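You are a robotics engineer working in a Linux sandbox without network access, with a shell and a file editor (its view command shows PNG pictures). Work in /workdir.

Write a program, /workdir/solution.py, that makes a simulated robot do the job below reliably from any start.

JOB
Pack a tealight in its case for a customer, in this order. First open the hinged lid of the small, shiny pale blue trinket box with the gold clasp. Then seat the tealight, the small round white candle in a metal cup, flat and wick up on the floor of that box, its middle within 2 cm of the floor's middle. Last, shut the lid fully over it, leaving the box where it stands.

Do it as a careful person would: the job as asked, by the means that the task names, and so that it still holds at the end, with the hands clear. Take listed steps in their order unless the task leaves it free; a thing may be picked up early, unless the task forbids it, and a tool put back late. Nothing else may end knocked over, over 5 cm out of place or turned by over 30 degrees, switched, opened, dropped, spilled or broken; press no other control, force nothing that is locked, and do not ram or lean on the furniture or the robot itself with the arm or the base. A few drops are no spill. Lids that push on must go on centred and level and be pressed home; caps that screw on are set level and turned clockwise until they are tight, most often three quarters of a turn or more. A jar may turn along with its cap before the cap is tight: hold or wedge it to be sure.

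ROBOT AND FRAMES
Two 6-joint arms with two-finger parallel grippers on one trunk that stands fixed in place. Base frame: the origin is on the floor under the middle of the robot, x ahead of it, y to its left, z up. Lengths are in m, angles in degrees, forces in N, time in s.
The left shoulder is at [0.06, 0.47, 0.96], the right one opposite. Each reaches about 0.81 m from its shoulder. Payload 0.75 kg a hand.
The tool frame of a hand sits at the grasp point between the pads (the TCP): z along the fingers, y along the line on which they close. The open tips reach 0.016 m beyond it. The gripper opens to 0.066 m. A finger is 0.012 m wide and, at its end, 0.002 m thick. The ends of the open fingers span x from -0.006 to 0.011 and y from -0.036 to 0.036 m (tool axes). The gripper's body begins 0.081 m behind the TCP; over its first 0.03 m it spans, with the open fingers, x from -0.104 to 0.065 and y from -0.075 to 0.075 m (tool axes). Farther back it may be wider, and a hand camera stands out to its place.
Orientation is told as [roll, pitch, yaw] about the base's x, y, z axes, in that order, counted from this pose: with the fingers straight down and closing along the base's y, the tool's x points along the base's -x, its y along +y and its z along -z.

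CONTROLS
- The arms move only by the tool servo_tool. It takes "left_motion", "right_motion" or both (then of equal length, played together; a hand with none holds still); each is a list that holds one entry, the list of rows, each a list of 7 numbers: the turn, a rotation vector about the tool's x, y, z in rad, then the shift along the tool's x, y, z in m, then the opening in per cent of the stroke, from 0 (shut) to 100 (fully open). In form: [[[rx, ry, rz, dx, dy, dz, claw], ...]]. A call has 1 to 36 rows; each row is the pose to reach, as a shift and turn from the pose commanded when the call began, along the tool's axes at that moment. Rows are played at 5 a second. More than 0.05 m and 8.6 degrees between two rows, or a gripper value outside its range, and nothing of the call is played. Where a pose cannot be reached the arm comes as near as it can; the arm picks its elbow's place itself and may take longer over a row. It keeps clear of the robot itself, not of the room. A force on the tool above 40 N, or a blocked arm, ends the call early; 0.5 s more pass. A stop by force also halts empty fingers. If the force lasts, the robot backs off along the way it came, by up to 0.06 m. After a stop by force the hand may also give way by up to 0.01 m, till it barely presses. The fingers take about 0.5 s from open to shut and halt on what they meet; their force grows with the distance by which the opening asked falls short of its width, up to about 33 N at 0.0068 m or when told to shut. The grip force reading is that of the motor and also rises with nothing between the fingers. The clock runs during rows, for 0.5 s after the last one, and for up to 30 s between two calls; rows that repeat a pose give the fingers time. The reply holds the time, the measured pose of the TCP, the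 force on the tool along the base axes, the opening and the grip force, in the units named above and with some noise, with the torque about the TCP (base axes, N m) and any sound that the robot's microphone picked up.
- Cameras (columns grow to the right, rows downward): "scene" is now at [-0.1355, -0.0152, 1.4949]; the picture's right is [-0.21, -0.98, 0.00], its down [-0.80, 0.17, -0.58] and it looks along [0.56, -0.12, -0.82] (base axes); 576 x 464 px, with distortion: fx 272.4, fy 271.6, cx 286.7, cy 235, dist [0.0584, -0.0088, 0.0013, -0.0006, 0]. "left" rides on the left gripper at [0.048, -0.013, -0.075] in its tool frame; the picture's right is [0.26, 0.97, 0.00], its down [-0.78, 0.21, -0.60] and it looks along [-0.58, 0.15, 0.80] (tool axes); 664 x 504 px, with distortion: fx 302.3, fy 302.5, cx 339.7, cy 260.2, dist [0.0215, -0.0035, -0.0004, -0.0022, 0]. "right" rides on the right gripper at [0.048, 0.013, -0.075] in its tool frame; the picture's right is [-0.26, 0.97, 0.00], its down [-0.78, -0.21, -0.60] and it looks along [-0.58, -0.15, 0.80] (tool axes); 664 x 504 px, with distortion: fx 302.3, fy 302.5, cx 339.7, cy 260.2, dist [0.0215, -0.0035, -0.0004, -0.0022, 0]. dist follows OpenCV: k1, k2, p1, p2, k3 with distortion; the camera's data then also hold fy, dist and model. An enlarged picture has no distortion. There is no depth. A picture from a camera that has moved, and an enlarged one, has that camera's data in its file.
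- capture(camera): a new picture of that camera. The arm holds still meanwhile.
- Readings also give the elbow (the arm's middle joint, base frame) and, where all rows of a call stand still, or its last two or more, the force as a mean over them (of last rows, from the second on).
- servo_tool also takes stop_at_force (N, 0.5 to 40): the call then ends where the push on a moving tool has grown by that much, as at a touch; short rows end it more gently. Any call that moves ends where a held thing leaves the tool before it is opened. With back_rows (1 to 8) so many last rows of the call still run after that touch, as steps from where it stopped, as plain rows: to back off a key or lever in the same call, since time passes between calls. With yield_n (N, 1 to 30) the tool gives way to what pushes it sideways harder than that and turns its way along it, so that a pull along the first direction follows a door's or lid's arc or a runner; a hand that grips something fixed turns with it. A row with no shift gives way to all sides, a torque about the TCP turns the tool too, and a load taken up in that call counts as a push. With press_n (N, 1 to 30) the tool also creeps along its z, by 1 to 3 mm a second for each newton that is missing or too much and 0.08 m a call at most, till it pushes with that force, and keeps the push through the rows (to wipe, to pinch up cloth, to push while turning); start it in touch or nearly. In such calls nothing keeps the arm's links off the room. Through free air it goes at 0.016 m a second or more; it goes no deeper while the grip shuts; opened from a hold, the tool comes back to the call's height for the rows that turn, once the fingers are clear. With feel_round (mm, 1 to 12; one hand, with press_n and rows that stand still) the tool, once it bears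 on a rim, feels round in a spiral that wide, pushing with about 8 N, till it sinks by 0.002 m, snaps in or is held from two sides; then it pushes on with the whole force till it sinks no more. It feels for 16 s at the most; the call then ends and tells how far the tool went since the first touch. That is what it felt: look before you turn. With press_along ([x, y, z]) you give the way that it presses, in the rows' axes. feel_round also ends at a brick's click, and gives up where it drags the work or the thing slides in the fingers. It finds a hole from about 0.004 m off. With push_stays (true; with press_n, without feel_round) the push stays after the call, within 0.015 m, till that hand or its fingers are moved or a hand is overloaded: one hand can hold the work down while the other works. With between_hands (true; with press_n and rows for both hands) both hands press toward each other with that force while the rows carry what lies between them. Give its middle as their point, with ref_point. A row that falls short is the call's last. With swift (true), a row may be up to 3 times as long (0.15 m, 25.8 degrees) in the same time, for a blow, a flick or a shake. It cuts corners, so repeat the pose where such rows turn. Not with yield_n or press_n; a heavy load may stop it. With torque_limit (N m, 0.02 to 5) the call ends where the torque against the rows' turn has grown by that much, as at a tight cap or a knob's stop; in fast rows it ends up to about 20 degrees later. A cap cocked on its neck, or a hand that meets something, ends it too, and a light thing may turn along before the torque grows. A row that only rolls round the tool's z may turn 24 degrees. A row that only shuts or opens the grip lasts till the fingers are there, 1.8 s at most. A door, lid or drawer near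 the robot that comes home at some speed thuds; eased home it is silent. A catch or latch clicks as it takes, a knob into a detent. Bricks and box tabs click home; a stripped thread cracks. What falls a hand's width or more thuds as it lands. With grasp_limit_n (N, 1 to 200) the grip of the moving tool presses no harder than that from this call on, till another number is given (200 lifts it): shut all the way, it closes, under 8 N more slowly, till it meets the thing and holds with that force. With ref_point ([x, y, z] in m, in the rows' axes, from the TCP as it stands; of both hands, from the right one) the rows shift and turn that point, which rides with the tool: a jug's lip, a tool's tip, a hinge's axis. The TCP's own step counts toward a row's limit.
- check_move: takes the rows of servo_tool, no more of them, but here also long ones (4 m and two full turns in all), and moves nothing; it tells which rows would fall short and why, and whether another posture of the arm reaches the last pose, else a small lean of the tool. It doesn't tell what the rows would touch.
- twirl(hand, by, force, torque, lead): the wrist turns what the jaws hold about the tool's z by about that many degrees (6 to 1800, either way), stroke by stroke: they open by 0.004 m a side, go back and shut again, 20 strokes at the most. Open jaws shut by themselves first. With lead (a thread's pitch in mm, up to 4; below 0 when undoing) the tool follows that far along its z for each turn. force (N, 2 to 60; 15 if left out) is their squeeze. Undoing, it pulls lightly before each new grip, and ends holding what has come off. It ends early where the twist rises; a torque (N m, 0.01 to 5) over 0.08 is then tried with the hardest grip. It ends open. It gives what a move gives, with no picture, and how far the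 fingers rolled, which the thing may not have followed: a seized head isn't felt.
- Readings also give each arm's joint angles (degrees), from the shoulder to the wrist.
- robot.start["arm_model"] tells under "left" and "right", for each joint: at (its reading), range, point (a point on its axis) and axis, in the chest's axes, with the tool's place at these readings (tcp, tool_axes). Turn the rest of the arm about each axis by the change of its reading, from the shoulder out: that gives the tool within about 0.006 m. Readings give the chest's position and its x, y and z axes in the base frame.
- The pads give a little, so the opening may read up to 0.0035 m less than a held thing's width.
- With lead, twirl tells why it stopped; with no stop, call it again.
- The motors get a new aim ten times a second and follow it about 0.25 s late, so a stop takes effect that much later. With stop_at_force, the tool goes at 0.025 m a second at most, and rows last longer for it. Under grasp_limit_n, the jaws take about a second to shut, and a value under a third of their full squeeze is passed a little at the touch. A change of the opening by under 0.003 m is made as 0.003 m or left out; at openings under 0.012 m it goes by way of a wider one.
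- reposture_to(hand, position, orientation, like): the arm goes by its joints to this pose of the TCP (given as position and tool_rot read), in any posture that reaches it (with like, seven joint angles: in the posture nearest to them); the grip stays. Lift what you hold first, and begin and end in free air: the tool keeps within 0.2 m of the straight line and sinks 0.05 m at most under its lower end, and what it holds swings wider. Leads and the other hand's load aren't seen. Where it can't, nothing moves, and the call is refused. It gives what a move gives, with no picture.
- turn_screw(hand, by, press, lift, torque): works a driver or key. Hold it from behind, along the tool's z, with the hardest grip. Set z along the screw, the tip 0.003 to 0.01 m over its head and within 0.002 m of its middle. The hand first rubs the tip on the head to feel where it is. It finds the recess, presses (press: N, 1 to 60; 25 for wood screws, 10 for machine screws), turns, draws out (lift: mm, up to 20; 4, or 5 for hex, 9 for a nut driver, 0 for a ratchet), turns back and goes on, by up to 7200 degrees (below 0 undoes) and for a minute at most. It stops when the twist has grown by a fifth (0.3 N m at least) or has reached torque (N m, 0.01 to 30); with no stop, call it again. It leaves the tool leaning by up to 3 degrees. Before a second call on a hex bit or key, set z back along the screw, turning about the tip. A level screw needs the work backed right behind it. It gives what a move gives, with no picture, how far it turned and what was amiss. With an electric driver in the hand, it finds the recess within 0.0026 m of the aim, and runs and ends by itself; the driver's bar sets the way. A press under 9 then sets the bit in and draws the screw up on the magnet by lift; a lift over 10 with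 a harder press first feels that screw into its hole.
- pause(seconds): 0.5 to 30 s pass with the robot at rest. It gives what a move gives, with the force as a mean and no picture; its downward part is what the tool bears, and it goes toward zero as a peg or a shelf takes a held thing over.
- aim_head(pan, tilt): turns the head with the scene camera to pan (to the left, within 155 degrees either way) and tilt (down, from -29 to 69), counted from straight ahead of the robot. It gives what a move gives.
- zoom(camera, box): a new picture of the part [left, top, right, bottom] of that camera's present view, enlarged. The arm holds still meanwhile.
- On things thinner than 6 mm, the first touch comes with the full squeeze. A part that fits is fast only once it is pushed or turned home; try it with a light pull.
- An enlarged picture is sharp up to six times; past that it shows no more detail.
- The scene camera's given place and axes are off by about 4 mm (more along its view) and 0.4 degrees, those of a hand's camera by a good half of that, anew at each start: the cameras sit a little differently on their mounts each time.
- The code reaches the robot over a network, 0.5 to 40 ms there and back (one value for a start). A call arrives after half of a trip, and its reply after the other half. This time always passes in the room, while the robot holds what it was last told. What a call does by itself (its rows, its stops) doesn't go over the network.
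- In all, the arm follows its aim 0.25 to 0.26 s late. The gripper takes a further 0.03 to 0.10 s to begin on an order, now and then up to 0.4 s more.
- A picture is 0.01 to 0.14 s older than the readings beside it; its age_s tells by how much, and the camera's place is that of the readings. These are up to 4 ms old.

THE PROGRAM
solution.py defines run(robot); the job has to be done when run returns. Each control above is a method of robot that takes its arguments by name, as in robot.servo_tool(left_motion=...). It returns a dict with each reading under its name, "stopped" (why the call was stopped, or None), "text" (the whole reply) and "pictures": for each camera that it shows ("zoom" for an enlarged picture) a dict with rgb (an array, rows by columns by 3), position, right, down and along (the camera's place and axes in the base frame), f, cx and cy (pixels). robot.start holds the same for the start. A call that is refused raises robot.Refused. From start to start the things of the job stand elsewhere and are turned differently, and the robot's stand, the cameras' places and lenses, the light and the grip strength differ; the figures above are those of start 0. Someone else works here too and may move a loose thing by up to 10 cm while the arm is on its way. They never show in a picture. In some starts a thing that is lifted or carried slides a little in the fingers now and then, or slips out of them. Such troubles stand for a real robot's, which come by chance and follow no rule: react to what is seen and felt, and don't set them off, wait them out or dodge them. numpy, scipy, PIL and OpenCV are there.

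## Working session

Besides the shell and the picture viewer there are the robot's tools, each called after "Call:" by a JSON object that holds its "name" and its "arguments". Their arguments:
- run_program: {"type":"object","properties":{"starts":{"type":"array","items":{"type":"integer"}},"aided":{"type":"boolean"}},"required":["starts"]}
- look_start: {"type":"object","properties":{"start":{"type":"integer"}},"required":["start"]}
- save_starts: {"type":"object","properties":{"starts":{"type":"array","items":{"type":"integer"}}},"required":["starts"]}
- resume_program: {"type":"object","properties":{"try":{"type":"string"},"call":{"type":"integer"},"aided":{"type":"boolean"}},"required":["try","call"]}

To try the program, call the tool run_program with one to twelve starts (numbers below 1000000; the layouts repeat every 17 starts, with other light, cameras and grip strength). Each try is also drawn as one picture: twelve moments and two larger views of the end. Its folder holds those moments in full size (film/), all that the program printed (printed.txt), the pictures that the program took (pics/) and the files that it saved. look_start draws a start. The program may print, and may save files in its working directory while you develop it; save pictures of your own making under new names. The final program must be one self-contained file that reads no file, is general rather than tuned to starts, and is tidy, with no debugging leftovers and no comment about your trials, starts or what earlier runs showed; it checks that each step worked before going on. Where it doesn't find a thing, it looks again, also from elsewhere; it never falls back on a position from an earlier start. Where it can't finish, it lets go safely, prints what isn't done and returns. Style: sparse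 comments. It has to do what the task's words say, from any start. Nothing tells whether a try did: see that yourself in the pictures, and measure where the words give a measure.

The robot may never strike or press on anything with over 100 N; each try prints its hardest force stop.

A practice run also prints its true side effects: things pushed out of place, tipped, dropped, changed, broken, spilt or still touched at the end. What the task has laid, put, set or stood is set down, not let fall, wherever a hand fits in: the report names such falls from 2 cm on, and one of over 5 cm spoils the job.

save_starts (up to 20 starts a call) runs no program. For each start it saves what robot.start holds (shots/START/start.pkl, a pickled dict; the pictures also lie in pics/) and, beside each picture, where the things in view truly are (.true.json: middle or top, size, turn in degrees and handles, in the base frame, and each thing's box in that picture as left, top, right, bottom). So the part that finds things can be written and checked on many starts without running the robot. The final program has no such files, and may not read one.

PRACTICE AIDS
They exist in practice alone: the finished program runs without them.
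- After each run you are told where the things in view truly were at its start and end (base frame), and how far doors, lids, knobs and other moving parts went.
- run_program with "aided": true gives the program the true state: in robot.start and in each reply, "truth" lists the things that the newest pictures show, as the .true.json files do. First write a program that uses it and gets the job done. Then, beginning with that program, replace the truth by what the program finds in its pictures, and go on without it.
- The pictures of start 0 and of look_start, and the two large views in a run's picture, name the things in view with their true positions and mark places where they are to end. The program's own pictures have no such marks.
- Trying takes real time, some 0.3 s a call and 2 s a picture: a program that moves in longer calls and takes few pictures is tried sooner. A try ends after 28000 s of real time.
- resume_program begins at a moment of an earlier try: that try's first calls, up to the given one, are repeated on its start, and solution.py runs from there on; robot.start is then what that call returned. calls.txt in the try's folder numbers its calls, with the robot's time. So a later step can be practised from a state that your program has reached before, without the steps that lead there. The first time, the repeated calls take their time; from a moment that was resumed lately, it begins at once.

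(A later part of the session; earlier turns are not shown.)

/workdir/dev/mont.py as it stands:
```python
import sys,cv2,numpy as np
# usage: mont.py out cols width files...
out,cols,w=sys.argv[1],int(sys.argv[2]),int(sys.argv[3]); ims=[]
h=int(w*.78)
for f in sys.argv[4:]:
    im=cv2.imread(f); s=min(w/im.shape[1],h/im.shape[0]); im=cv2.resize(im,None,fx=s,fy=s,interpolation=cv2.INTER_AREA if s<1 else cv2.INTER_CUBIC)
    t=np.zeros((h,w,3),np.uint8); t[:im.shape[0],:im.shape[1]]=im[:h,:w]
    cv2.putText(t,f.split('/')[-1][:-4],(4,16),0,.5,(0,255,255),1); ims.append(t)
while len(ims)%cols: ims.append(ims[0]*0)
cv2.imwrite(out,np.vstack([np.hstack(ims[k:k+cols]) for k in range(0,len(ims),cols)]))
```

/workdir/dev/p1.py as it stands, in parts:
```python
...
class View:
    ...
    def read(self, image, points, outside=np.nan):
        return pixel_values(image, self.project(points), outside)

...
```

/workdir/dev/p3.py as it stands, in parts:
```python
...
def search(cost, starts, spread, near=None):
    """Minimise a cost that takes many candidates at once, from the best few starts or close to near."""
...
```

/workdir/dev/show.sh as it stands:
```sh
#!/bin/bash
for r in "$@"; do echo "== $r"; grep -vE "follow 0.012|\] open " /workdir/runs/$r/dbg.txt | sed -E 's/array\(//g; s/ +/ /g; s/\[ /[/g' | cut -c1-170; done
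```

```bash
cd /workdir/dev; ls ../runs/018_start39/film; python3 mont.py /tmp/m.jpg 3 640 ../runs/018_start39/o013_box.jpg ../runs/018_start39/o015_box.jpg ../runs/018_start39/film/01*.* ../runs/018_start39/o032_box.jpg ../runs/018_start39/o056_box.jpg ../runs/018_start39/o079_load.jpg; sed -n 40,48p ../runs/018_start39/calls.txt | cut -c1-200; sed -E 's/array\(//g; s/ +/ /g; s/\[ /[/g' ../runs/018_start36/dbg.txt | cut -c1-175 | grep -B8 -A6 SETB
```

```text
00_0s.png
01_24s.png
02_36s.png
03_61s.png
04_77s.png
05_102s.png
06_117s.png
07_141s.png
08_165s.png
09_208s.png
10_233s.png
11_273s.png
40 67.7 s reposture_to
41 67.7 s zoom
42 68.1 s zoom
43 68.2 s zoom
44 77.4 s servo_tool
45 78.5 s servo_tool
46 79.7 s servo_tool
47 84.8 s servo_tool
48 85.6 s reposture_to
[135.0 c61] sight_load 0.85/41 wick 0.31 ([3.9, 0.2, 10.7]), [21.7, 4.5, -52.8])) gap 0.0376
[146.6 c65] sight_load 0.98/41 wick 0.62 ([4.1, 0.1, 10.7]), [20.2, 3.6, -53.5])) gap 0.0376
[146.6 c65] sight_box 1 0.58/142 lid 107.5 3.2 r shift [0.1 -1.8 -2.5] dq [1.2 -0. -0. -2.6 0.7 -1. ]
[152.6 c67] sight_load 0.83/41 wick 0.70 ([4.3, 0.2, 10.2]), [19.7, 3.5, -53.7])) gap 0.0376
[152.6 c67] sight_box 0 0.76/85 lid 105.8 2.4 r shift [1.5 0.1 -2.8] dq [1.2 -0. 0. -2.6 0.7 -0.9]
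[152.6 c67] PLAN right 11 [55.7 -8.3 0.1 6.3 0.5 -0.5] stretch 0.587
[154.5 c68] follow 0.012 miss [-1.9 -1.7 -7.6] z 957.7 dq [0.1 0.4 0.7 -0.3 0.1 0. ] gap 0.0376 F [-5.3, -4.1, 2.3]
[155.6 c69] follow 0.012 miss [5.2 1.6 12.3] z 977.5 dq [-0.3 0.5 -3.5 -0.2 1.5 -0.2] gap 0.0376 F [13.4, 16.0, 3.2]
[155.6 c69] SETBACK the right hand did not get where it was sent
[168.0 c73] sight_load 0.86/41 wick 0.26 ([4.4, 0.5, 10. ]), [19.1, 2.2, -54. ])) gap 0.0376
[169.9 c74] follow 0.012 miss [-0.6 -0.5 -6.9] z 945.4 dq [0. 0.3 0.6 0. -0.4 -0. ] gap 0.0376 F [-13.1, -16.8, -2.4]
[170.9 c75] follow 0.012 miss [0.9 -0.4 1.4] z 953.7 dq [0. 0.2 -0.7 -0.4 0.6 0.3] gap 0.0376 F [0.3, -0.5, -8.0]
[172.0 c76] follow 0.005 miss [0.4 0.2 -3.2] z 942.2 dq [-0. 0.3 -0. -0. -0.1 0.1] gap 0.0376 F [-14.4, -17.7, -3.3]
[172.9 c77] follow 0.005 miss [1.1 2. 1.3] z 943.7 dq [-0. 0.3 -0.7 0.1 -0.1 0.1] gap 0.0376 F [23.2, 26.6, 1.6]
[173.9 c78] follow 0.005 miss [1.6 2.4 3.7] z 943.1 dq [-0. 0.2 -0.8 0.1 -0.1 0.1] gap 0.0376 F [21.9, 25.7, 2.7]
--
[242.6 c107] PLAN right 12 [54.7 -8.9 -0.6 6.4 0.1 -0.8] stretch 0.585
[244.6 c108] follow 0.012 miss [-0.5 1.3 -3.9] z 961.6 dq [0.1 0.5 -0.1 0. -0.1 0.3] gap 0.0372 F [-18.3, -20.6, -5.8]
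[245.5 c109] follow 0.012 miss [-0.6 -1.7 0.2] z 965.7 dq [-0.1 -0.6 1.1 0. -0.5 0.2] gap 0.0372 F [19.5, 26.8, 5.1]
[247.2 c110] follow 0.005 miss [0.7 -1.1 4.3] z 948.9 dq [-0.1 -0.4 -0.1 -0.2 0.3 -0.1] gap 0.0372 F [-18.2, -21.5, -2.5]
[248.4 c111] open 0.046 0.046
[250.3 c113] sight_box 0 0.68/111 lid 104.0 1.8 r shift [2.1 3.7 -3.5] dq [-0.7 0.2 -0.9 0.9 1.9 -2. ]
[250.3 c113] sight_candle 0 0.65/60 wick 0.65 4.5 [397.6 -73.1 925. ] rel [-1.7 2.9 5. ] r shift [2.1 3.7 -3.5] dq [-0.7 0.2 -0.9 0.9 1.9 -2. ]
[256.9 c116] box_near 0.73/184 lid 105.2 ([400.9, -73.4, 920. ]), 55.2)
[265.4 c119] SETBACK the box is not where it was
[265.4 c119] sight_box 1 0.41/132 lid 101.0 None r shift [2.1 3.7 -3.5] dq [-0.7 0.2 -0.9 0.9 1.9 -2. ]
[266.8 c120] open 0.046 0.046
[272.8 c123] box_near 0.74/184 lid 105.2 ([400.9, -73.4, 920. ]), 55.2)
[280.6 c125] sight_box 1 0.69/112 lid 105.3 6.8 r shift [-3.5 0.1 -0.1] dq [1. -0.3 0.3 -2.4 0.2 -1.3]
[286.4 c127] sight_box 0 0.66/98 lid 105.6 1.0 r shift [-3.1 0.2 -0.3] dq [0.9 -0.3 0.3 -2.5 0.2 -1.4]
[286.4 c127] PLAN right 3 [-16.4 -30. -44.9 0.1 0. 0. ] stretch 0.572
```

View /tmp/m.jpg

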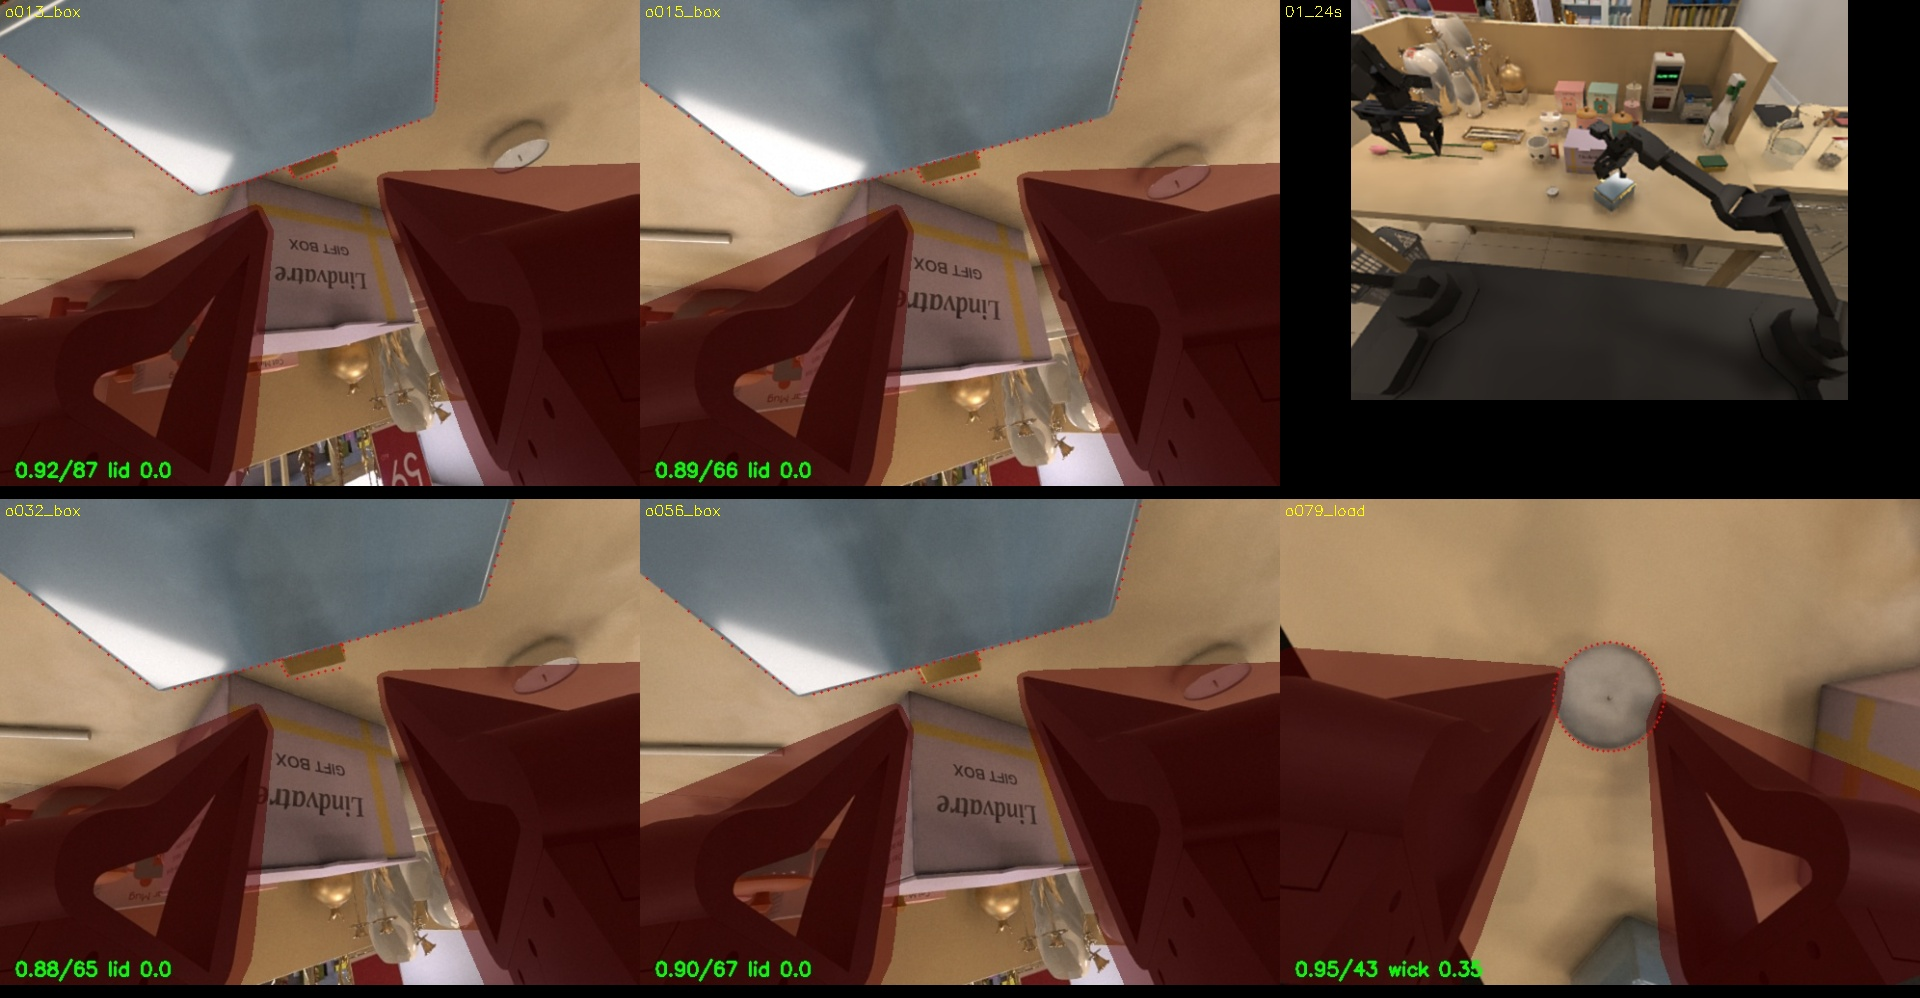

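```bash
cd /workdir/dev; python3 - <<'E'
import re,glob,numpy as np
for f in sorted(glob.glob('/workdir/runs/01[678]*/dbg.txt')):
    L=open(f).read().split('\n'); seen=0
    for i,(p,a,b) in enumerate(zip(L,L[1:],L[2:])):
        if 'PLAN' in a and 'follow' in b and 'lid 0.0' in p:
            m=re.search(r'miss \[(.*?)\]',b); seen+=1
            if seen<3 or '018' in f: print(f.split('/')[-2], re.sub(' +',' ',a.split('PLAN')[1]), '| miss', re.sub(' +',' ',m.group(1)))
E
python3 - <<'E'
import pickle,numpy as np
np.set_printoptions(suppress=True,precision=1,linewidth=200)
st,LOG=pickle.load(open('/workdir/runs/018_start39/log.pkl','rb'))
for i in list(range(14,24))+list(range(31,48)):
    n,k,o=LOG[i]
    t=[x for x in o.get('truth',[]) if x['name']=='blue trinket box lid']
    print(i+1,n,len(k.get('right_motion',[[]])[0]),np.array(o.get('right_position',[0]))*1e3,o.get('right_tool_rot'),o.get('right_force'),o.get('right_joint angles'),t and np.array(t[0]['pivot'])*1e3)
E
```

```text
016_start1  right 4 [ 37.3 53.8 70.8 0.1 1.4 180. ] stretch 0.574 | miss 0.1 0.4 1.2
016_start10  left 3 [ 38. 48.5 59.5 0. 0.2 180. ] stretch 0.572 | miss -0.7 2.1 -2.8
016_start13  right 2 [ 38.1 48.1 56.4 0.1 -0.4 180. ] stretch 0.571 | miss  0. -0.1 -1.8
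016_start14  left 3 [ 36.8 50.4 64.3 -0. -0.6 180. ] stretch 0.572 | miss -2.5 1.1 -3.4
016_start14  left 3 [ 39.9 53.5 66.3 -0.2 -0.6 180. ] stretch 0.571 | miss -1.2 -0.5 -2.4
016_start4  right 3 [ 37.6 52.1 67.1 -0. -0.4 180. ] stretch 0.572 | miss -1.9 -1.6 -1.5
016_start4  right 3 [ 36.2 51.6 68.1 -0.2 -0.4 180. ] stretch 0.571 | miss -0.6 1.5 2.3
016_start8  left 1 [ 31.5 32.6 33.7 0.1 0.4 180. ] stretch 0.572 | miss 1.2 0.3 1. 
016_start9  left 2 [ 32.1 42.8 54.1 0.4 -0.2 180. ] stretch 0.571 | miss -1.5 1.7 -2.9
017_start1  right 2 [ 40.7 56.6 72.2 -0.2 1.2 180. ] stretch 0.572 | miss -0.2 0.3 1.3
017_start1  right 2 [ 40.2 56.5 71.7 -0.1 1.8 180. ] stretch 0.574 | miss -0.4 -1.4 -1.3
017_start14  left 1 [ 36.1 50.2 63.9 -0.2 -0.9 180. ] stretch 0.572 | miss -1.7 1.4 -3. 
017_start14  left 1 [ 36.2 50.3 65.3 -0.1 -0.8 180. ] stretch 0.571 | miss -0.6 1. -2.3
017_start2  right 3 [-17.4 -32.2 -47.3 -0.1 -0.4 0. ] stretch 0.573 | miss -0.1 -0.1 -1.6
017_start2  right 3 [-17.1 -35.8 -54.4 0.1 -0.3 0. ] stretch 0.571 | miss -0.6 -0.4 -0.1
017_start3  left 0 [ 35.2 45.5 56. -0.1 -4. 180. ] stretch 0.571 | miss  1.2 0.7 -1.2
017_start3  left 0 [ 34.8 45.5 56.4 -0.1 -0.2 180. ] stretch 0.571 | miss -0.1 1.5 -1.8
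017_start4  left 2 [ 9.1 31. 52.2 -0.9 0.5 180. ] stretch 0.572 | miss 2.2 0. 3. 
017_start4  left 1 [ 8.6 30. 50.9 -0.8 0.9 180. ] stretch 0.573 | miss  0.9 -1.3 2.8
017_start7  right 6 [-22.3 -36.3 -50.4 -1.7 -14.9 0. ] stretch 0.58 | miss  0.6 3.3 -3. 
017_start7  right 6 [-21.8 -40.9 -59.9 -0.2 0.6 0. ] stretch 0.582 | miss -1.8 -0.1 1.6
018_start34  right -1 [ 22.9 23.2 23.7 0. -0.2 180. ] stretch 0.571 | miss -0.8 -0.9 -2.2
018_start36  right 3 [-17.2 -28.4 -41. 0. -0.2 0. ] stretch 0.574 | miss -0.5 -2.3 3.1
018_start38  left 1 [ 10.9 31.1 50.5 -0.8 1.3 180. ] stretch 0.572 | miss  0.3 -0.5 2.1
018_start38  left 1 [ 10.6 30.2 52.1 -0.4 0.3 180. ] stretch 0.573 | miss -0.4 0. 0.1
018_start39  right 22 [-28.5 -45.7 -54.5 -0.1 1. 0. ] stretch 0.597 | miss  2.7 -0.1 7.5
018_start39  right 23 [-28.6 -38.1 -34.8 -4.3 -2.3 0. ] stretch 0.596 | miss  0.6 -0.1 7.1
018_start39  right 14 [-26.6 -32.3 -38.3 -3. -1.3 0. ] stretch 0.593 | miss -0.1 2.7 -0.2
018_start41  right 6 [-22.1 -40.3 -58.7 -1.7 0.3 0. ] stretch 0.579 | miss -0.9 2.3 -1.5
018_start45  left 0 [ 37.6 44.8 51. -0.1 0.1 180. ] stretch 0.57 | miss  0.2 -0. 0.1
018_start46  right -1 [ -3.6 -15.8 -28. -0.6 0. 180. ] stretch 0.572 | miss -0.4 1.5 -3.2
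018_start49  left -1 [ 29.4 34.9 40.2 0.5 -0.9 180. ] stretch 0.572 | miss -0.9 0.1 -0.7
018_start50  right 1 [ 41.1 54. 65.8 -0. 0.4 180. ] stretch 0.572 | miss -0.7 0.4 1.3
15 capture 0 [0.] None None None [397. -27. 965.]
16 servo_tool 5 [457.4  46.8 985.1] [-3.2, -27.8, 57.5] [12.3, 17.5, 18.1] [52.7, 47.5, 0.0, 34.3, -1.0, 70.2, -3.9] [400. -24. 973.]
17 servo_tool 2 [456.7  45.6 985.2] [-3.3, -27.9, 57.4] [0.5, -1.1, 13.5] [52.8, 46.8, 0.0, 35.6, -1.2, 69.6, -3.7] [399. -25. 971.]
18 servo_tool 2 [458.3  47.9 985. ] [-3.3, -27.9, 57.2] [9.0, 9.6, 17.2] [52.8, 48.0, 0.0, 33.3, -1.3, 70.6, -3.5] [400. -22. 975.]
19 servo_tool 2 [456.2  45.5 985. ] [-3.2, -27.4, 56.9] [16.6, 17.6, 10.3] [52.9, 47.2, 0.0, 34.7, -1.4, 70.5, -3.2] [398. -25. 970.]
20 servo_tool 3 [456.   45.4 985. ] [-3.2, -27.4, 56.9] [10.0, 10.0, 6.2] [52.9, 47.2, 0.0, 34.8, -1.4, 70.6, -3.2] [398. -25. 970.]
21 servo_tool 3 [450.   44.9 999.6] [-3.1, -26.9, 57.6] [-6.2, -10.5, -7.8] [53.2, 47.3, 0.0, 31.6, -1.2, 74.2, -3.6] [397. -26. 965.]
22 servo_tool 23 [ 298.8 -469.9 1168. ] [0.3, -0.1, 0.0] [11.0, 1.8, 7.8] [-0.2, -19.2, 0.0, 88.8, 0.3, 110.4, -0.2] [397. -26. 965.]
23 reposture_to 0 [ 298.7 -469.9 1167. ] [0.3, 0.3, 0.0] [-7.3, -0.2, -10.2] [-0.2, -19.1, 0.0, 88.8, 0.3, 110.6, -0.2] [397. -26. 965.]
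24 zoom 0 [0.] None None None [397. -26. 965.]
32 capture 0 [0.] None None None [397. -26. 965.]
33 servo_tool 5 [456.   46.6 985.2] [-2.9, -27.8, 56.9] [12.3, 16.4, 19.3] [52.8, 47.1, 0.0, 35.1, -1.1, 69.9, -3.3] [399. -24. 971.]
34 servo_tool 2 [455.8  46.4 985.1] [-2.8, -27.8, 57.0] [-11.8, -16.0, 6.6] [52.8, 46.9, 0.0, 35.4, -0.9, 69.8, -3.5] [399. -24. 970.]
35 servo_tool 2 [456.4  47.1 985.1] [-2.8, -28.1, 57.0] [10.3, 14.7, 22.2] [52.8, 46.9, 0.0, 35.5, -0.9, 69.4, -3.5] [399. -24. 971.]
36 servo_tool 2 [456.8  47.7 985. ] [-2.9, -28.6, 57.1] [10.7, 15.6, 23.7] [52.8, 46.5, 0.0, 36.5, -0.8, 68.3, -3.6] [400. -23. 973.]
37 servo_tool 3 [456.8  47.7 985. ] [-2.9, -28.6, 57.2] [9.6, 14.6, 22.6] [52.7, 46.5, 0.0, 36.5, -0.8, 68.3, -3.6] [400. -23. 972.]
38 servo_tool 3 [452.9  44.  988.5] [-2.9, -26.0, 57.1] [-17.7, -23.5, -7.6] [52.9, 48.3, 0.0, 31.7, -1.2, 73.9, -3.5] [397. -27. 965.]
39 servo_tool 23 [ 296.2 -469.6 1169.7] [0.0, -0.6, 0.2] [10.8, 0.5, 7.3] [0.2, -19.9, 0.0, 88.9, 0.0, 110.4, -0.1] [395. -42. 965.]
40 reposture_to 0 [ 298.9 -469.5 1166.8] [0.0, 0.4, 0.2] [-8.6, 0.6, -9.9] [0.1, -19.0, 0.0, 88.8, 0.0, 110.6, -0.1] [395. -42. 965.]
41 zoom 0 [0.] None None None [395. -42. 965.]
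42 zoom 0 [0.] None None None [395. -42. 965.]
43 zoom 0 [0.] None None None [395. -42. 965.]
44 servo_tool 36 [ 446.1   -7.5 1018.7] [1.6, -25.3, 46.9] [-13.2, -16.9, -5.4] [50.0, 34.2, 0.0, 51.1, 0.3, 69.3, 2.7] [395. -42. 965.]
45 servo_tool 3 [ 440.2    7.4 1012.4] [1.8, -26.1, 48.1] [-13.9, -17.9, -4.8] [51.3, 35.7, 0.0, 50.0, 0.4, 68.2, 2.7] [395. -42. 965.]
46 servo_tool 3 [ 440.3    7.7 1012.5] [1.8, -26.2, 48.1] [-11.8, -16.0, -4.3] [51.3, 35.7, 0.0, 49.9, 0.4, 68.2, 2.7] [395. -42. 965.]
47 servo_tool 23 [ 298.6 -470.  1169.7] [0.0, -0.8, 0.2] [11.3, 1.6, 9.4] [0.0, -19.6, 0.0, 88.8, 0.0, 110.0, -0.3] [395. -42. 965.]
48 reposture_to 0 [ 298.7 -469.9 1167.7] [0.0, 0.0, 0.2] [-8.6, -1.0, -8.3] [0.0, -19.1, 0.0, 88.7, 0.0, 110.5, -0.3] [395. -42. 965.]
```

```bash
cd /workdir/dev; python3 - <<'E'
import pickle,numpy as np
np.set_printoptions(suppress=True,precision=1,linewidth=200)
M,S=pickle.load(open('/workdir/runs/018_start36/dbg.pkl','rb'))
for m in M:
    if 63<m[1]<79 or 104<m[1]<111: print(m[0][0],m[1],m[2],m[3],'aim-goal',m[4]-m[6],'q-goal',m[5]-m[6],'q-aim',m[5]-m[4],'goal',m[6])
M,S=pickle.load(open('/workdir/runs/018_start39/dbg.pkl','rb'))
print()
for m in M:
    if 108<m[1]<118: print(m[0][0],m[1],m[2],m[3],'aim-goal',m[4]-m[6],'q-goal',m[5]-m[6],'q-aim',m[5]-m[4],'goal',m[6])
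st,LOG=pickle.load(open('/workdir/runs/018_start36/log.pkl','rb'))
for i in range(66,72):
    n,k,o=LOG[i]
    t=[x for x in o.get('truth',[]) if x['name']=='blue trinket box lid']
    print(i+1,n,len(k.get('right_motion',[[]])[0]),t and np.array(t[0]['pivot'])*1e3, t and t[0]['now'])
print(LOG[68][2]['text'][:600])
E
python3 mont.py /tmp/m.jpg 3 640 ../runs/018_start36/o065_box.jpg ../runs/018_start36/o067_box.jpg ../runs/018_start36/o107_box.jpg  ../runs/018_start36/o113_box.jpg ../runs/018_start36/o119_box.jpg ../runs/018_start36/o125_box.jpg
```

```text
r 64 0.025 [ 1  0  1 -1  0  0] aim-goal [ 0.2 -2.7  0.3 -0.2 -0.1  0.1] q-goal [ 0.  -0.   0.3 -0.3  0.2  0. ] q-aim [-0.2  2.7 -0.  -0.1  0.3 -0.1] goal [ 51.8  39.4  35.1   0.7 102.8  -2.5]
r 66 0.025 [0 1 0 1 0 0] aim-goal [-0.1  0.2 -1.4  0.1 -0.2  0.1] q-goal [ 0.1 -0.3  0.2  0.1 -0.7  0. ] q-aim [ 0.2 -0.5  1.6 -0.  -0.4 -0. ] goal [ 48.5  52.   27.    1.8 102.3  -5.1]
r 68 0.012 [0 1 1 0 0 0] aim-goal [-0.1  0.4  0.  -0.3  0.2  0.1] q-goal [ 0.1  0.4  0.7 -0.3  0.1  0. ] q-aim [ 0.3  0.   0.7 -0.  -0.1 -0. ] goal [ 48.5  55.   29.1   1.8 101.4  -5.2]
r 69 0.012 [ 0  0  0  1  0 -1] aim-goal [-0.2 -2.7 -1.5  0.1  0.1  0.1] q-goal [-0.3  0.5 -3.5 -0.2  1.5 -0.2] q-aim [-0.   3.3 -1.9 -0.2  1.4 -0.2] goal [ 48.5  55.   29.1   1.8 101.4  -5.2]
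r 70 0.015 [1 0 0 1 1 1] aim-goal [ 0.2 -3.1 -0.3  0.2 -0.   0.2] q-goal [ 0.1  0.2 -0.5  0.3  0.3  0.3] q-aim [-0.   3.3 -0.2  0.1  0.3  0.2] goal [ 48.5  51.2  28.6   1.7 101.5  -5.2]
r 72 0.025 [1 1 1 1 0 1] aim-goal [ 0.2  0.1 -0.4  0.2 -0.8  0.2] q-goal [ 0.1  0.3  0.1  0.2 -0.8  0.1] q-aim [-0.   0.2  0.6  0.   0.  -0.1] goal [ 49.8  52.4  36.8  10.1  57.4 160.7]
r 74 0.012 [1 1 0 0 1 1] aim-goal [ 0.1 -0.1 -0.3 -0.  -0.   0.1] q-goal [ 0.   0.3  0.6  0.  -0.4 -0. ] q-aim [-0.   0.4  0.9  0.1 -0.4 -0.1] goal [ 50.1  56.2  33.9   8.4  60.4 162. ]
r 75 0.012 [-1  0  0 -1  1 -1] aim-goal [ 0.1 -3.1 -0.8 -0.   0.2  0.1] q-goal [ 0.   0.2 -0.7 -0.4  0.6  0.3] q-aim [-0.   3.2  0.1 -0.3  0.3  0.2] goal [ 50.1  56.2  33.9   8.4  60.4 162. ]
r 76 0.005 [-1  1  0  1  1  0] aim-goal [ 0.  -0.3 -0.3  0.  -0.2  0. ] q-goal [-0.   0.3 -0.  -0.  -0.1  0.1] q-aim [-0.   0.6  0.3 -0.1  0.   0.1] goal [ 50.1  57.7  32.1   8.2  62.1 162.2]
r 77 0.005 [-1  0  1  1  0  0] aim-goal [ 0.  -3.2 -0.5  0.  -0.3  0. ] q-goal [-0.   0.3 -0.7  0.1 -0.1  0.1] q-aim [-0.   3.5 -0.2  0.1  0.2  0.1] goal [ 50.1  57.7  32.7   8.3  61.6 162.2]
r 78 0.005 [-1  0  1  0  0  0] aim-goal [ 0.  -3.2 -0.5 -0.1 -0.3  0. ] q-goal [-0.   0.2 -0.8  0.1 -0.1  0.1] q-aim [-0.   3.4 -0.3  0.2  0.2  0.1] goal [ 50.1  57.7  33.2   8.3  61.  162.1]
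r 105 0.025 [-1  1  1  0  1  1] aim-goal [-0.1 -0.2  0.5 -0.1  0.1  0. ] q-goal [-0.1 -0.4  1.7  0.1 -0.5 -0.2] q-aim [ 0.  -0.2  1.2  0.2 -0.5 -0.2] goal [ 50.9  50.6  31.   -2.2 100.7  -3.8]
r 106 0.025 [1 1 0 0 1 1] aim-goal [ 0.1  0.1 -0.9 -0.1  0.4  0.1] q-goal [-0.1  0.3 -0.  -0.1  0.3 -0.2] q-aim [-0.2  0.2  0.9  0.  -0.1 -0.3] goal [ 50.9  50.6  31.   -2.2 100.7  -3.8]
r 108 0.012 [0 1 1 0 0 1] aim-goal [-0.1 -0.1 -0.4 -0.1 -0.2  0.2] q-goal [ 0.1  0.5 -0.1  0.  -0.1  0.3] q-aim [0.2 0.6 0.3 0.1 0.1 0. ] goal [ 50.5  54.2  31.4  -2.3 100.1  -3.3]
r 109 0.012 [ 0  0  1 -1  1  0] aim-goal [-0.2 -3.  -0.3 -0.1  0.2  0. ] q-goal [-0.1 -0.6  1.1  0.  -0.5  0.2] q-aim [ 0.1  2.3  1.4  0.1 -0.7  0.1] goal [ 50.5  54.2  31.4  -2.3 100.1  -3.3]
r 110 0.005 [ 1  1  0 -1  1  0] aim-goal [ 0.2 -0.5 -0.9 -0.1  0.5 -0. ] q-goal [-0.1 -0.4 -0.1 -0.2  0.3 -0.1] q-aim [-0.2  0.1  0.7 -0.1 -0.3 -0.1] goal [50.5 56.4 31.4 -2.3 99.9 -3.3]

l 110 0.025 [0 1 0 1 1 0] aim-goal [-0.1 -0.1 -1.1  0.1  0.4 -0.1] q-goal [-0.   0.1  0.   0.1 -0.2  0.2] q-aim [ 0.1  0.2  1.1 -0.  -0.6  0.3] goal [-49.   53.7  27.  -16.1  80.2  69.7]
l 112 0.012 [0 1 0 1 1 0] aim-goal [-0.1 -0.2 -1.1  0.1  0.5 -0.2] q-goal [-0.1  0.1 -0.8  0.2  0.7 -0.1] q-aim [-0.   0.3  0.3  0.2  0.2  0.1] goal [-49.2  57.3  26.4 -15.5  81.6  69.2]
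l 113 0.012 [1 0 1 0 0 1] aim-goal [ 0.1 -2.5 -0.  -0.3 -0.2  0.1] q-goal [ 0.1  0.1  0.7 -0.2 -0.   0.1] q-aim [-0.   2.6  0.7  0.1  0.1  0. ] goal [-49.2  57.3  26.4 -15.5  81.6  69.2]
l 114 0.012 [-1  0  0  1 -1  0] aim-goal [ 0.1 -2.5 -0.5 -0.1 -0.2 -0.2] q-goal [ 0.1  0.1 -0.5 -0.1  0.4 -0.2] q-aim [-0.   2.6  0.  -0.   0.5 -0. ] goal [-49.2  57.3  26.4 -15.5  81.6  69.2]
l 115 0.005 [ 0  1  0  1  1 -1] aim-goal [ 0.  -0.3 -0.1 -0.1 -0.   0. ] q-goal [ 0.  -0.6  1.1 -0.1 -0.6  0.2] q-aim [ 0.  -0.4  1.2 -0.  -0.6  0.2] goal [-49.2  59.7  25.6 -15.3  82.2  69. ]
l 116 0.005 [-1  1  0  1 -1 -1] aim-goal [ 0.  -0.3 -0.2 -0.   0.6 -0.1] q-goal [ 0.  -0.6  0.1  0.1  0.3  0. ] q-aim [ 0.  -0.3  0.3  0.2 -0.4  0.2] goal [-49.2  59.6  26.3 -15.3  81.5  69.2]
67 capture 0 [ 379. -111.  965.] 105.0
68 servo_tool 6 [ 379. -111.  965.] 105.0
69 servo_tool 2 [ 379. -111.  965.] 105.0
70 servo_tool 6 [ 379. -111.  965.] 105.0
71 servo_tool 36 [ 379. -111.  965.] 105.0
72 servo_tool 9 [ 379. -111.  965.] 105.0
time_s: 155.6
left_position: [0.3008, 0.4699, 1.1679]
left_tool_rot: [0.0, 0.5, 0.2]
left_force: [-1.1, -0.4, 0.4]
left_moment: [0.0, -0.01, 0.01]
left_finger_gap: 0.046
left_finger_force: 0.1
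left_joint angles: [0.0, -18.5, 0.0, 88.2, 0.0, 110.9, 0.1]
left_elbow: [0.021, 0.47, 1.2631]
right_position: [0.4117, -0.0678, 0.9798]
right_tool_rot: [2.0, 3.9, 54.0]
right_force: [13.4, 16.0, 3.2]
right_moment: [-0.29, 0.18, -0.04]
right_finger_gap: 0.0376
right_finger_force: 12.5
right_joint angles: [48.2, 44.3, 0.0, 36.9, 1.6, 102.9, -5.4]
right_elbow: [0.2279, -0.2819, 1.1331]
right joints allow a 
```

View /tmp/m.jpg

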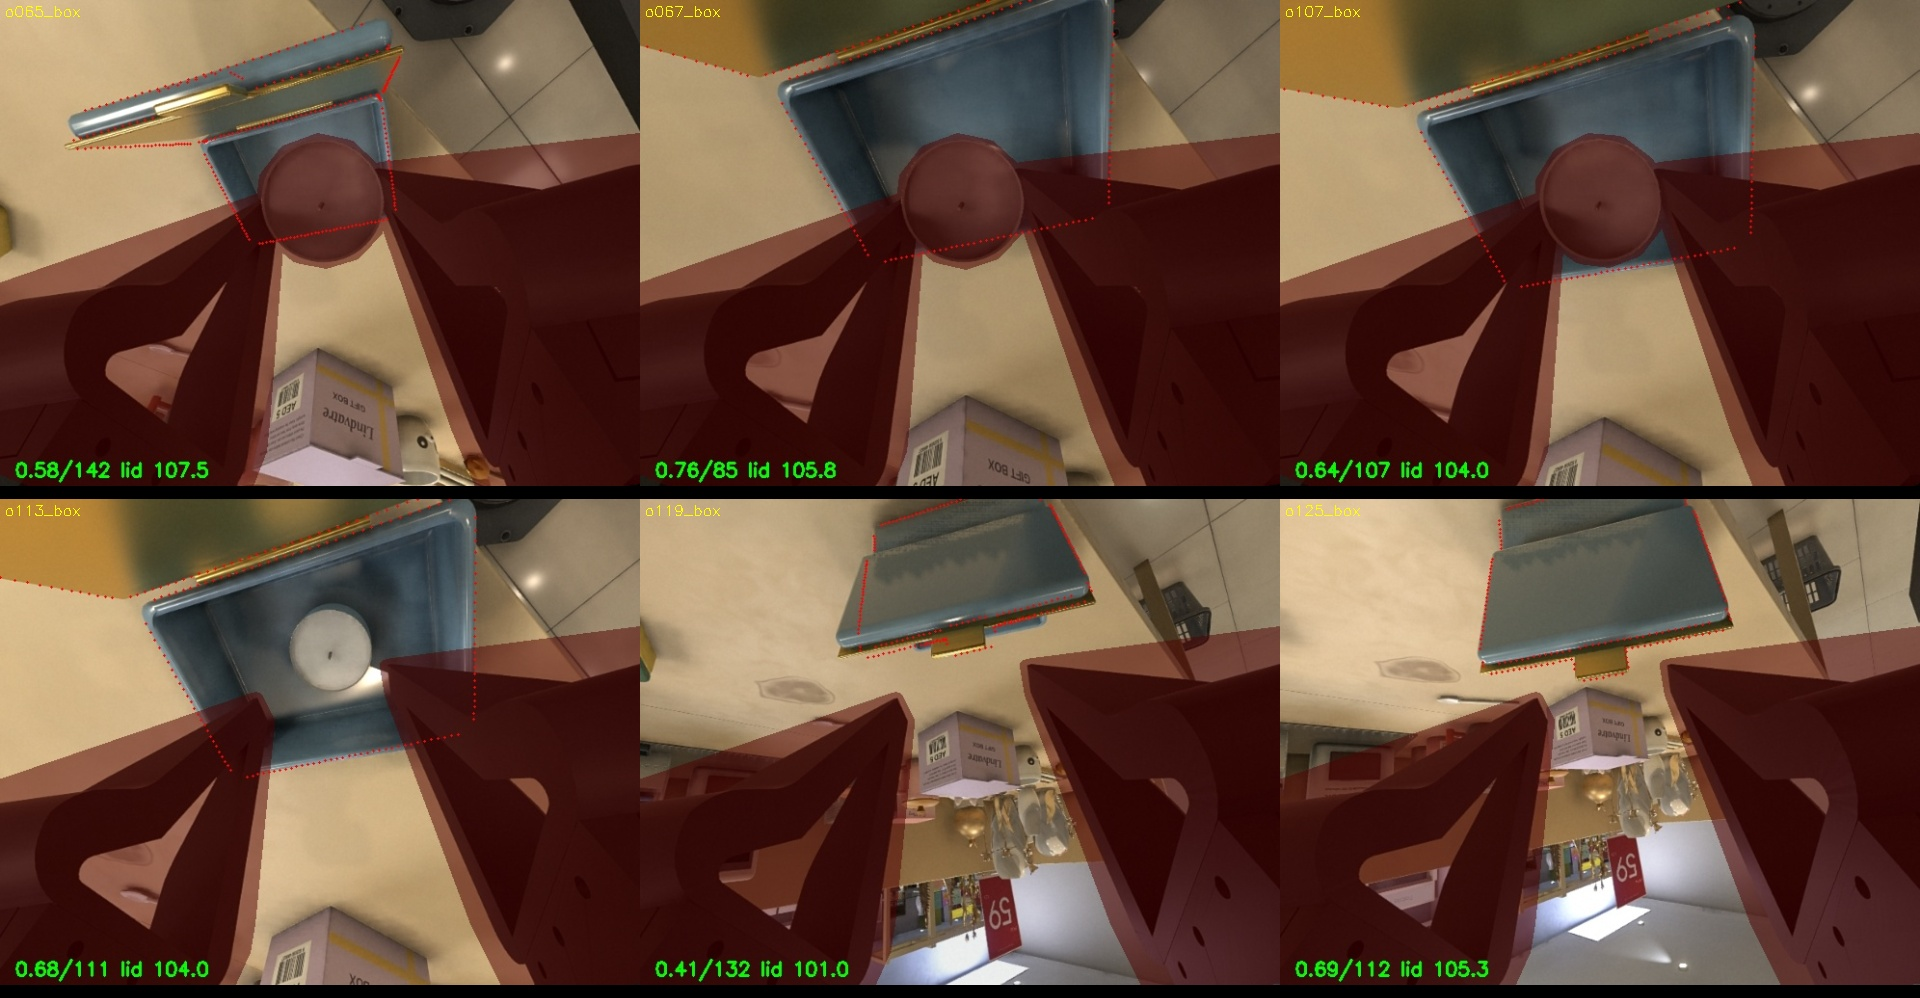

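```bash
cd /workdir/dev; python3 - <<'E'
import pickle,numpy as np,glob
np.set_printoptions(suppress=True,precision=2,linewidth=200)
st,LOG=pickle.load(open('/workdir/runs/018_start36/log.pkl','rb'))
print(LOG[68][2]['text'][585:]); print(np.array(LOG[68][1]['right_motion'][0])*[57.3,57.3,57.3,1e3,1e3,1e3,1])
# statistics of q-aim by heading for short corrective moves
R=[]
for f in sorted(glob.glob('/workdir/runs/01[678]*/dbg.pkl')):
    M,S=pickle.load(open(f,'rb')); prev={}
    for m in M:
        if m[0] in prev and m[3] is not None:
            p=prev[m[0]]
            R.append((f.split('/')[-2],m[1],m[2],m[3],m[4]-p[4],m[5]-p[5],m[5]-m[4],m[5]-m[6],m[6],np.abs(m[6]-p[6]).max(),m[7]))
        prev[m[0]]=m
pickle.dump(R,open('/tmp/moves.pkl','wb'))
for lo,hi in((0,33),(33,45),(45,120)):
  for kind,sel in (('corr',lambda r:r[9]<.01),('short',lambda r:.01<r[9]<8 and r[2]>.01),('long',lambda r:r[9]>8 and r[2]<.03)):
    for j in (1,2):
        s=''
        for h in (0,1):
            v=np.array([r[6][j] for r in R if sel(r) and lo<=r[8][2]<hi and r[3][j]==h])
            e=np.array([r[7][j] for r in R if sel(r) and lo<=r[8][2]<hi and r[3][j]==h])
            if len(v): s+=f' | h{h} n{len(v):3d} q-aim {v.mean():5.2f}±{v.std():.2f} err {e.mean():5.2f}±{e.std():.2f}'
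        print(lo,hi,kind,j,s)
E
```

```text
joints allow a turn about the tool's z of: [180.0, -170.0]
chest position: [-0.0, 0.0002, 0.96]
chest axes: [[1.0, 0.0, 0.0], [0.0, 1.0, 0.0], [0.0, 0.0, 1.0]]
head pan, tilt: [6.0, 48.1]
[[  0.14  -4.76  -0.1    0.52   1.14 -36.86   0.  ]
 [  0.14  -4.76  -0.1    0.52   1.14 -36.86   0.  ]]
0 33 corr 1  | h0 n 10 q-aim  2.76±0.44 err  0.14±0.38 | h1 n 14 q-aim -0.20±0.42 err -0.19±0.37
0 33 corr 2  | h0 n 13 q-aim  0.63±1.00 err -0.35±1.11 | h1 n 13 q-aim -0.03±0.93 err  0.33±0.66
0 33 short 1  | h0 n 11 q-aim  3.20±0.51 err  0.55±0.47 | h1 n 20 q-aim  0.26±0.32 err  0.10±0.50
0 33 short 2  | h0 n 23 q-aim  0.50±0.82 err -0.31±1.00 | h1 n  9 q-aim -0.04±0.80 err -0.03±0.61
0 33 long 1  | h0 n  1 q-aim  2.76±0.00 err  0.12±0.00 | h1 n 14 q-aim  0.06±0.35 err -0.20±0.47
0 33 long 2  | h0 n 13 q-aim  1.09±0.67 err  0.23±0.79 | h1 n  2 q-aim  0.22±0.04 err  0.41±0.10
33 45 corr 1  | h0 n 54 q-aim  2.73±0.27 err  0.14±0.20 | h1 n 25 q-aim  0.27±0.34 err  0.07±0.29
33 45 corr 2  | h0 n 50 q-aim  0.72±0.42 err -0.01±0.42 | h1 n 29 q-aim -0.06±0.39 err -0.06±0.42
33 45 short 1  | h0 n 45 q-aim  2.66±0.36 err  0.09±0.35 | h1 n 69 q-aim  0.34±0.32 err  0.05±0.32
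33 45 short 2  | h0 n 63 q-aim  0.71±0.58 err  0.04±0.63 | h1 n 53 q-aim  0.19±0.44 err  0.19±0.53
33 45 long 1  | h0 n  7 q-aim  2.37±0.80 err -0.34±0.94 | h1 n126 q-aim  0.32±0.28 err  0.04±0.35
33 45 long 2  | h0 n116 q-aim  0.57±0.46 err -0.06±0.57 | h1 n 17 q-aim  0.06±0.26 err -0.07±0.32
45 120 corr 1  | h0 n 68 q-aim  2.57±0.24 err  0.06±0.21 | h1 n 53 q-aim  0.06±0.42 err -0.04±0.30
45 120 corr 2  | h0 n 68 q-aim  0.68±0.33 err -0.05±0.35 | h1 n 54 q-aim -0.08±0.34 err  0.03±0.27
45 120 short 1  | h0 n 76 q-aim  2.40±0.36 err -0.09±0.41 | h1 n129 q-aim  0.19±0.20 err -0.00±0.22
45 120 short 2  | h0 n 82 q-aim  0.77±0.26 err  0.13±0.35 | h1 n121 q-aim -0.01±0.30 err -0.06±0.39
45 120 long 1  | h0 n 20 q-aim  2.11±0.34 err -0.28±0.40 | h1 n110 q-aim  0.18±0.22 err -0.10±0.25
45 120 long 2  | h0 n 78 q-aim  0.74±0.35 err  0.04±0.37 | h1 n 52 q-aim  0.02±0.23 err  0.02±0.32
```

```bash
cd /workdir/dev; bash show.sh 018_start36 | grep -E "sight_box|sight_candle|PLAN|SETB|spot"; bash show.sh 018_start38 | grep -E "sight_box|PLAN|SETB|grip|!!"; grep -h -B3 -A2 "c1[0-9]\] !!\|c2[0-9]\] !!" ../runs/018_start38/dbg.txt | cut -c1-170
```

```text
[17.1 c12] sight_box 1 0.79/94 lid 0.0 4.3 r shift [-1.2 1.2 0.2] dq [1.1 -0.1 -0. -2.6 0.7 -0.9]
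[22.8 c14] sight_box 0 0.88/63 lid 0.0 1.5 r shift [-0.7 1.3 -0.2] dq [1.1 0. -0. -2.6 0.6 -1. ]
[22.8 c14] PLAN right 3 [-17.2 -28.4 -41. 0. -0.2 0. ] stretch 0.574
[46.4 c27] spot ([370., 50., 920.]), np.float64(14.795264300452015))
[61.2 c29] sight_candle 1 0.79/60 wick 0.54 6.7 [405.9 279.5 920. ] rel [292.5 197.4 0. ] l shift [0. 0. 2.5] dq [0. 0. 0. 0. 0. 0.]
[66.7 c31] sight_candle 0 0.82/60 wick 0.55 0.7 [405.7 279.9 920. ] rel [292.7 197.8 0. ] l shift [0. 0. 2.] dq [0. 0. 0. 0. 0. 0.]
[66.7 c31] PLAN left 0 [-116.5 14.8 -0.1 -1.8 0. 0. ] stretch 0.452
[109.0 c50] sight_candle 1 0.98/60 wick 0.31 5.4 [366.6 45.9 920. ] rel [78.3 96.4 0. ] r shift [-0.7 1.3 0.8] dq [1.1 0. -0. -2.6 0.6 -1. ]
[115.0 c52] sight_candle 0 0.98/50 wick 0.63 55.0 [421.2 52.8 920. ] rel [115.2 55.5 0. ] r shift [-0.7 1.3 1.9] dq [1.1 0. -0. -2.6 0.6 -1. ]
[121.0 c54] sight_candle 0 0.96/53 wick 0.43 38.0 [458.7 58.3 920. ] rel [141.1 27.8 0. ] r shift [-0.7 1.3 0. ] dq [1.1 0. -0. -2.6 0.6 -1. ]
[127.2 c56] sight_candle 0 0.96/60 wick 0.37 2.2 [459. 57.5 920. ] rel [140.6 27.1 0. ] r shift [-0.7 1.3 -2. ] dq [1.1 0. -0. -2.6 0.6 -1. ]
[127.2 c56] PLAN right 24 [-108.3 -23. 5.2 3.9 0. 0. ] stretch 0.597
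[146.6 c65] sight_box 1 0.58/142 lid 107.5 3.2 r shift [0.1 -1.8 -2.5] dq [1.2 -0. -0. -2.6 0.7 -1. ]
[152.6 c67] sight_box 0 0.76/85 lid 105.8 2.4 r shift [1.5 0.1 -2.8] dq [1.2 -0. 0. -2.6 0.7 -0.9]
[152.6 c67] PLAN right 11 [55.7 -8.3 0.1 6.3 0.5 -0.5] stretch 0.587
[155.6 c69] SETBACK the right hand did not get where it was sent
[202.6 c90] sight_candle 1 0.91/57 wick 0.35 7.6 [461.3 59.5 920. ] rel [143.6 26.2 0. ] r shift [0. 0. 6.2] dq [0. 0. 0. 0. 0. 0.]
[208.9 c92] sight_candle 0 0.97/60 wick 0.51 10.6 [462.8 59.2 920. ] rel [144.2 24.8 0. ] r shift [0. 0. -4.3] dq [0. 0. 0. 0. 0. 0.]
[215.7 c94] sight_candle 0 0.98/60 wick 0.27 1.0 [462.4 59.5 920. ] rel [144.2 25.3 0. ] r shift [0. 0. -3.4] dq [0. 0. 0. 0. 0. 0.]
[215.7 c94] PLAN right 29 [-148.8 -23.8 -7.2 3.9 0. 0. ] stretch 0.597
[234.9 c103] sight_box 1 0.59/150 lid 106.2 10.2 r shift [5.4 4. -1.9] dq [-0.9 -0.2 -0.9 0.8 1.8 -1.9]
[242.6 c107] sight_box 0 0.64/107 lid 104.0 5.8 r shift [2.4 3.7 -2.7] dq [-0.7 0.1 -0.9 0.9 1.9 -2. ]
[242.6 c107] PLAN right 12 [54.7 -8.9 -0.6 6.4 0.1 -0.8] stretch 0.585
[250.3 c113] sight_box 0 0.68/111 lid 104.0 1.8 r shift [2.1 3.7 -3.5] dq [-0.7 0.2 -0.9 0.9 1.9 -2. ]
[250.3 c113] sight_candle 0 0.65/60 wick 0.65 4.5 [397.6 -73.1 925. ] rel [-1.7 2.9 5. ] r shift [2.1 3.7 -3.5] dq [-0.7 0.2 -0.9 0.9 1.9 -2. ]
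[265.4 c119] SETBACK the box is not where it was
[265.4 c119] sight_box 1 0.41/132 lid 101.0 None r shift [2.1 3.7 -3.5] dq [-0.7 0.2 -0.9 0.9 1.9 -2. ]
[280.6 c125] sight_box 1 0.69/112 lid 105.3 6.8 r shift [-3.5 0.1 -0.1] dq [1. -0.3 0.3 -2.4 0.2 -1.3]
[286.4 c127] sight_box 0 0.66/98 lid 105.6 1.0 r shift [-3.1 0.2 -0.3] dq [0.9 -0.3 0.3 -2.5 0.2 -1.4]
[286.4 c127] PLAN right 3 [-16.4 -30. -44.9 0.1 0. 0. ] stretch 0.572
[14.4 c12] sight_box 1 0.90/119 lid 0.0 9.8 l shift [0.9 3.6 0.2] dq [1.7 -0.5 -0.4 -5. 0.1 1.3]
[22.3 c16] sight_box 0 0.85/73 lid 0.0 0.9 l shift [0.6 4.1 0.1] dq [1.7 -0.4 -0.3 -5.1 0.1 1.4]
[22.3 c16] PLAN left 1 [10.9 31.1 50.5 -0.8 1.3 180. ] stretch 0.572
[29.8 c21] grip left 0.024 3.3
[34.4 c22] !! servo_tool stopped in row 18 (left hand): the held thing left the tool; the commanded pose is now the measured one ['heard: thud']
[34.4 c22] SETBACK stopped in row 18 (left hand): the held thing left the tool; the commanded pose is now the measured one
[52.6 c32] sight_box 1 0.89/119 lid 0.0 9.7 l shift [0.3 3.9 0.1] dq [1.7 -0.5 -0.3 -4.8 -0.1 1.1]
[58.4 c34] sight_box 0 0.84/69 lid 0.0 0.9 l shift [-0.1 4.3 -0.1] dq [1.7 -0.5 -0.2 -4.9 -0.1 1.1]
[58.4 c34] PLAN left 1 [10.6 30.2 52.1 -0.4 0.3 180. ] stretch 0.573
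[63.2 c36] grip left 0.024 3.9
[94.7 c49] PLAN left 0 [-131.4 -10.7 14.2 -0.2 0. 0. ] stretch 0.465
[101.3 c53] grip left 0.0368 13.4
[113.8 c58] sight_box 1 0.76/137 lid 105.4 4.2 l shift [-1.5 3.3 -1.2] dq [1.6 -0.5 -0.4 -5.1 -0.4 1.1]
[119.4 c60] sight_box 0 0.84/110 lid 105.8 2.3 l shift [-1.4 3.9 -2.2] dq [1.6 -0.3 -0.4 -5.1 -0.5 1.2]
[119.4 c60] PLAN left 3 [80.5 -10.5 -1.2 2.5 -1.2 -2.6] stretch 0.579
[127.2 c66] sight_box 0 0.87/116 lid 105.6 2.4 l shift [0. 3.9 -3.1] dq [1.6 -0.3 -0.4 -5.1 -0.6 1.3]
[143.4 c71] sight_box 1 0.90/61 lid 104.7 2.8 l shift [-1. 6.1 -3. ] dq [1.6 -0.3 -0.4 -5.2 -0.5 1.2]
[149.2 c73] sight_box 0 0.78/37 lid 105.0 1.4 l shift [-0.4 5.7 -2.6] dq [1.6 -0.4 -0.4 -5.2 -0.5 1.2]
[149.2 c73] PLAN left 1 [11.3 32.5 52.1 -1.8 0.9 180. ] stretch 0.571
[156.8 c78] grip left 0.024 2.9
[166.8 c80] !! servo_tool None ['heard: thud']
[ 26.0 c19]   follow 0.012 miss [-0.8 -0.8 -1.3] z 980.5 dq [-0.1  0.1  0.  -0.  -0.  -0.1] gap 0.0461 F [-0.1, 0.6, -7.7]
[ 26.9 c20]   follow 0.012 miss [ 0.3 -0.6  0.7] z 982.6 dq [-0.   0.  -0.2 -0.  -0.  -0.1] gap 0.0461 F [-1.5, 0.3, -9.3]
[ 29.8 c21] grip left 0.024 3.3
[ 34.4 c22] !! servo_tool stopped in row 18 (left hand): the held thing left the tool; the commanded pose is now the measured one ['heard: thud']
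[ 34.4 c22] SETBACK stopped in row 18 (left hand): the held thing left the tool; the commanded pose is now the measured one
[ 34.4 c22]   follow 0.012 miss [11.4 72.  -6.3] z 1064.0 dq [ 3.  -2.7 -1.7 15.2 13.7 -4.1] gap 0.0058 F [0.8, 1.3, -0.3]
```

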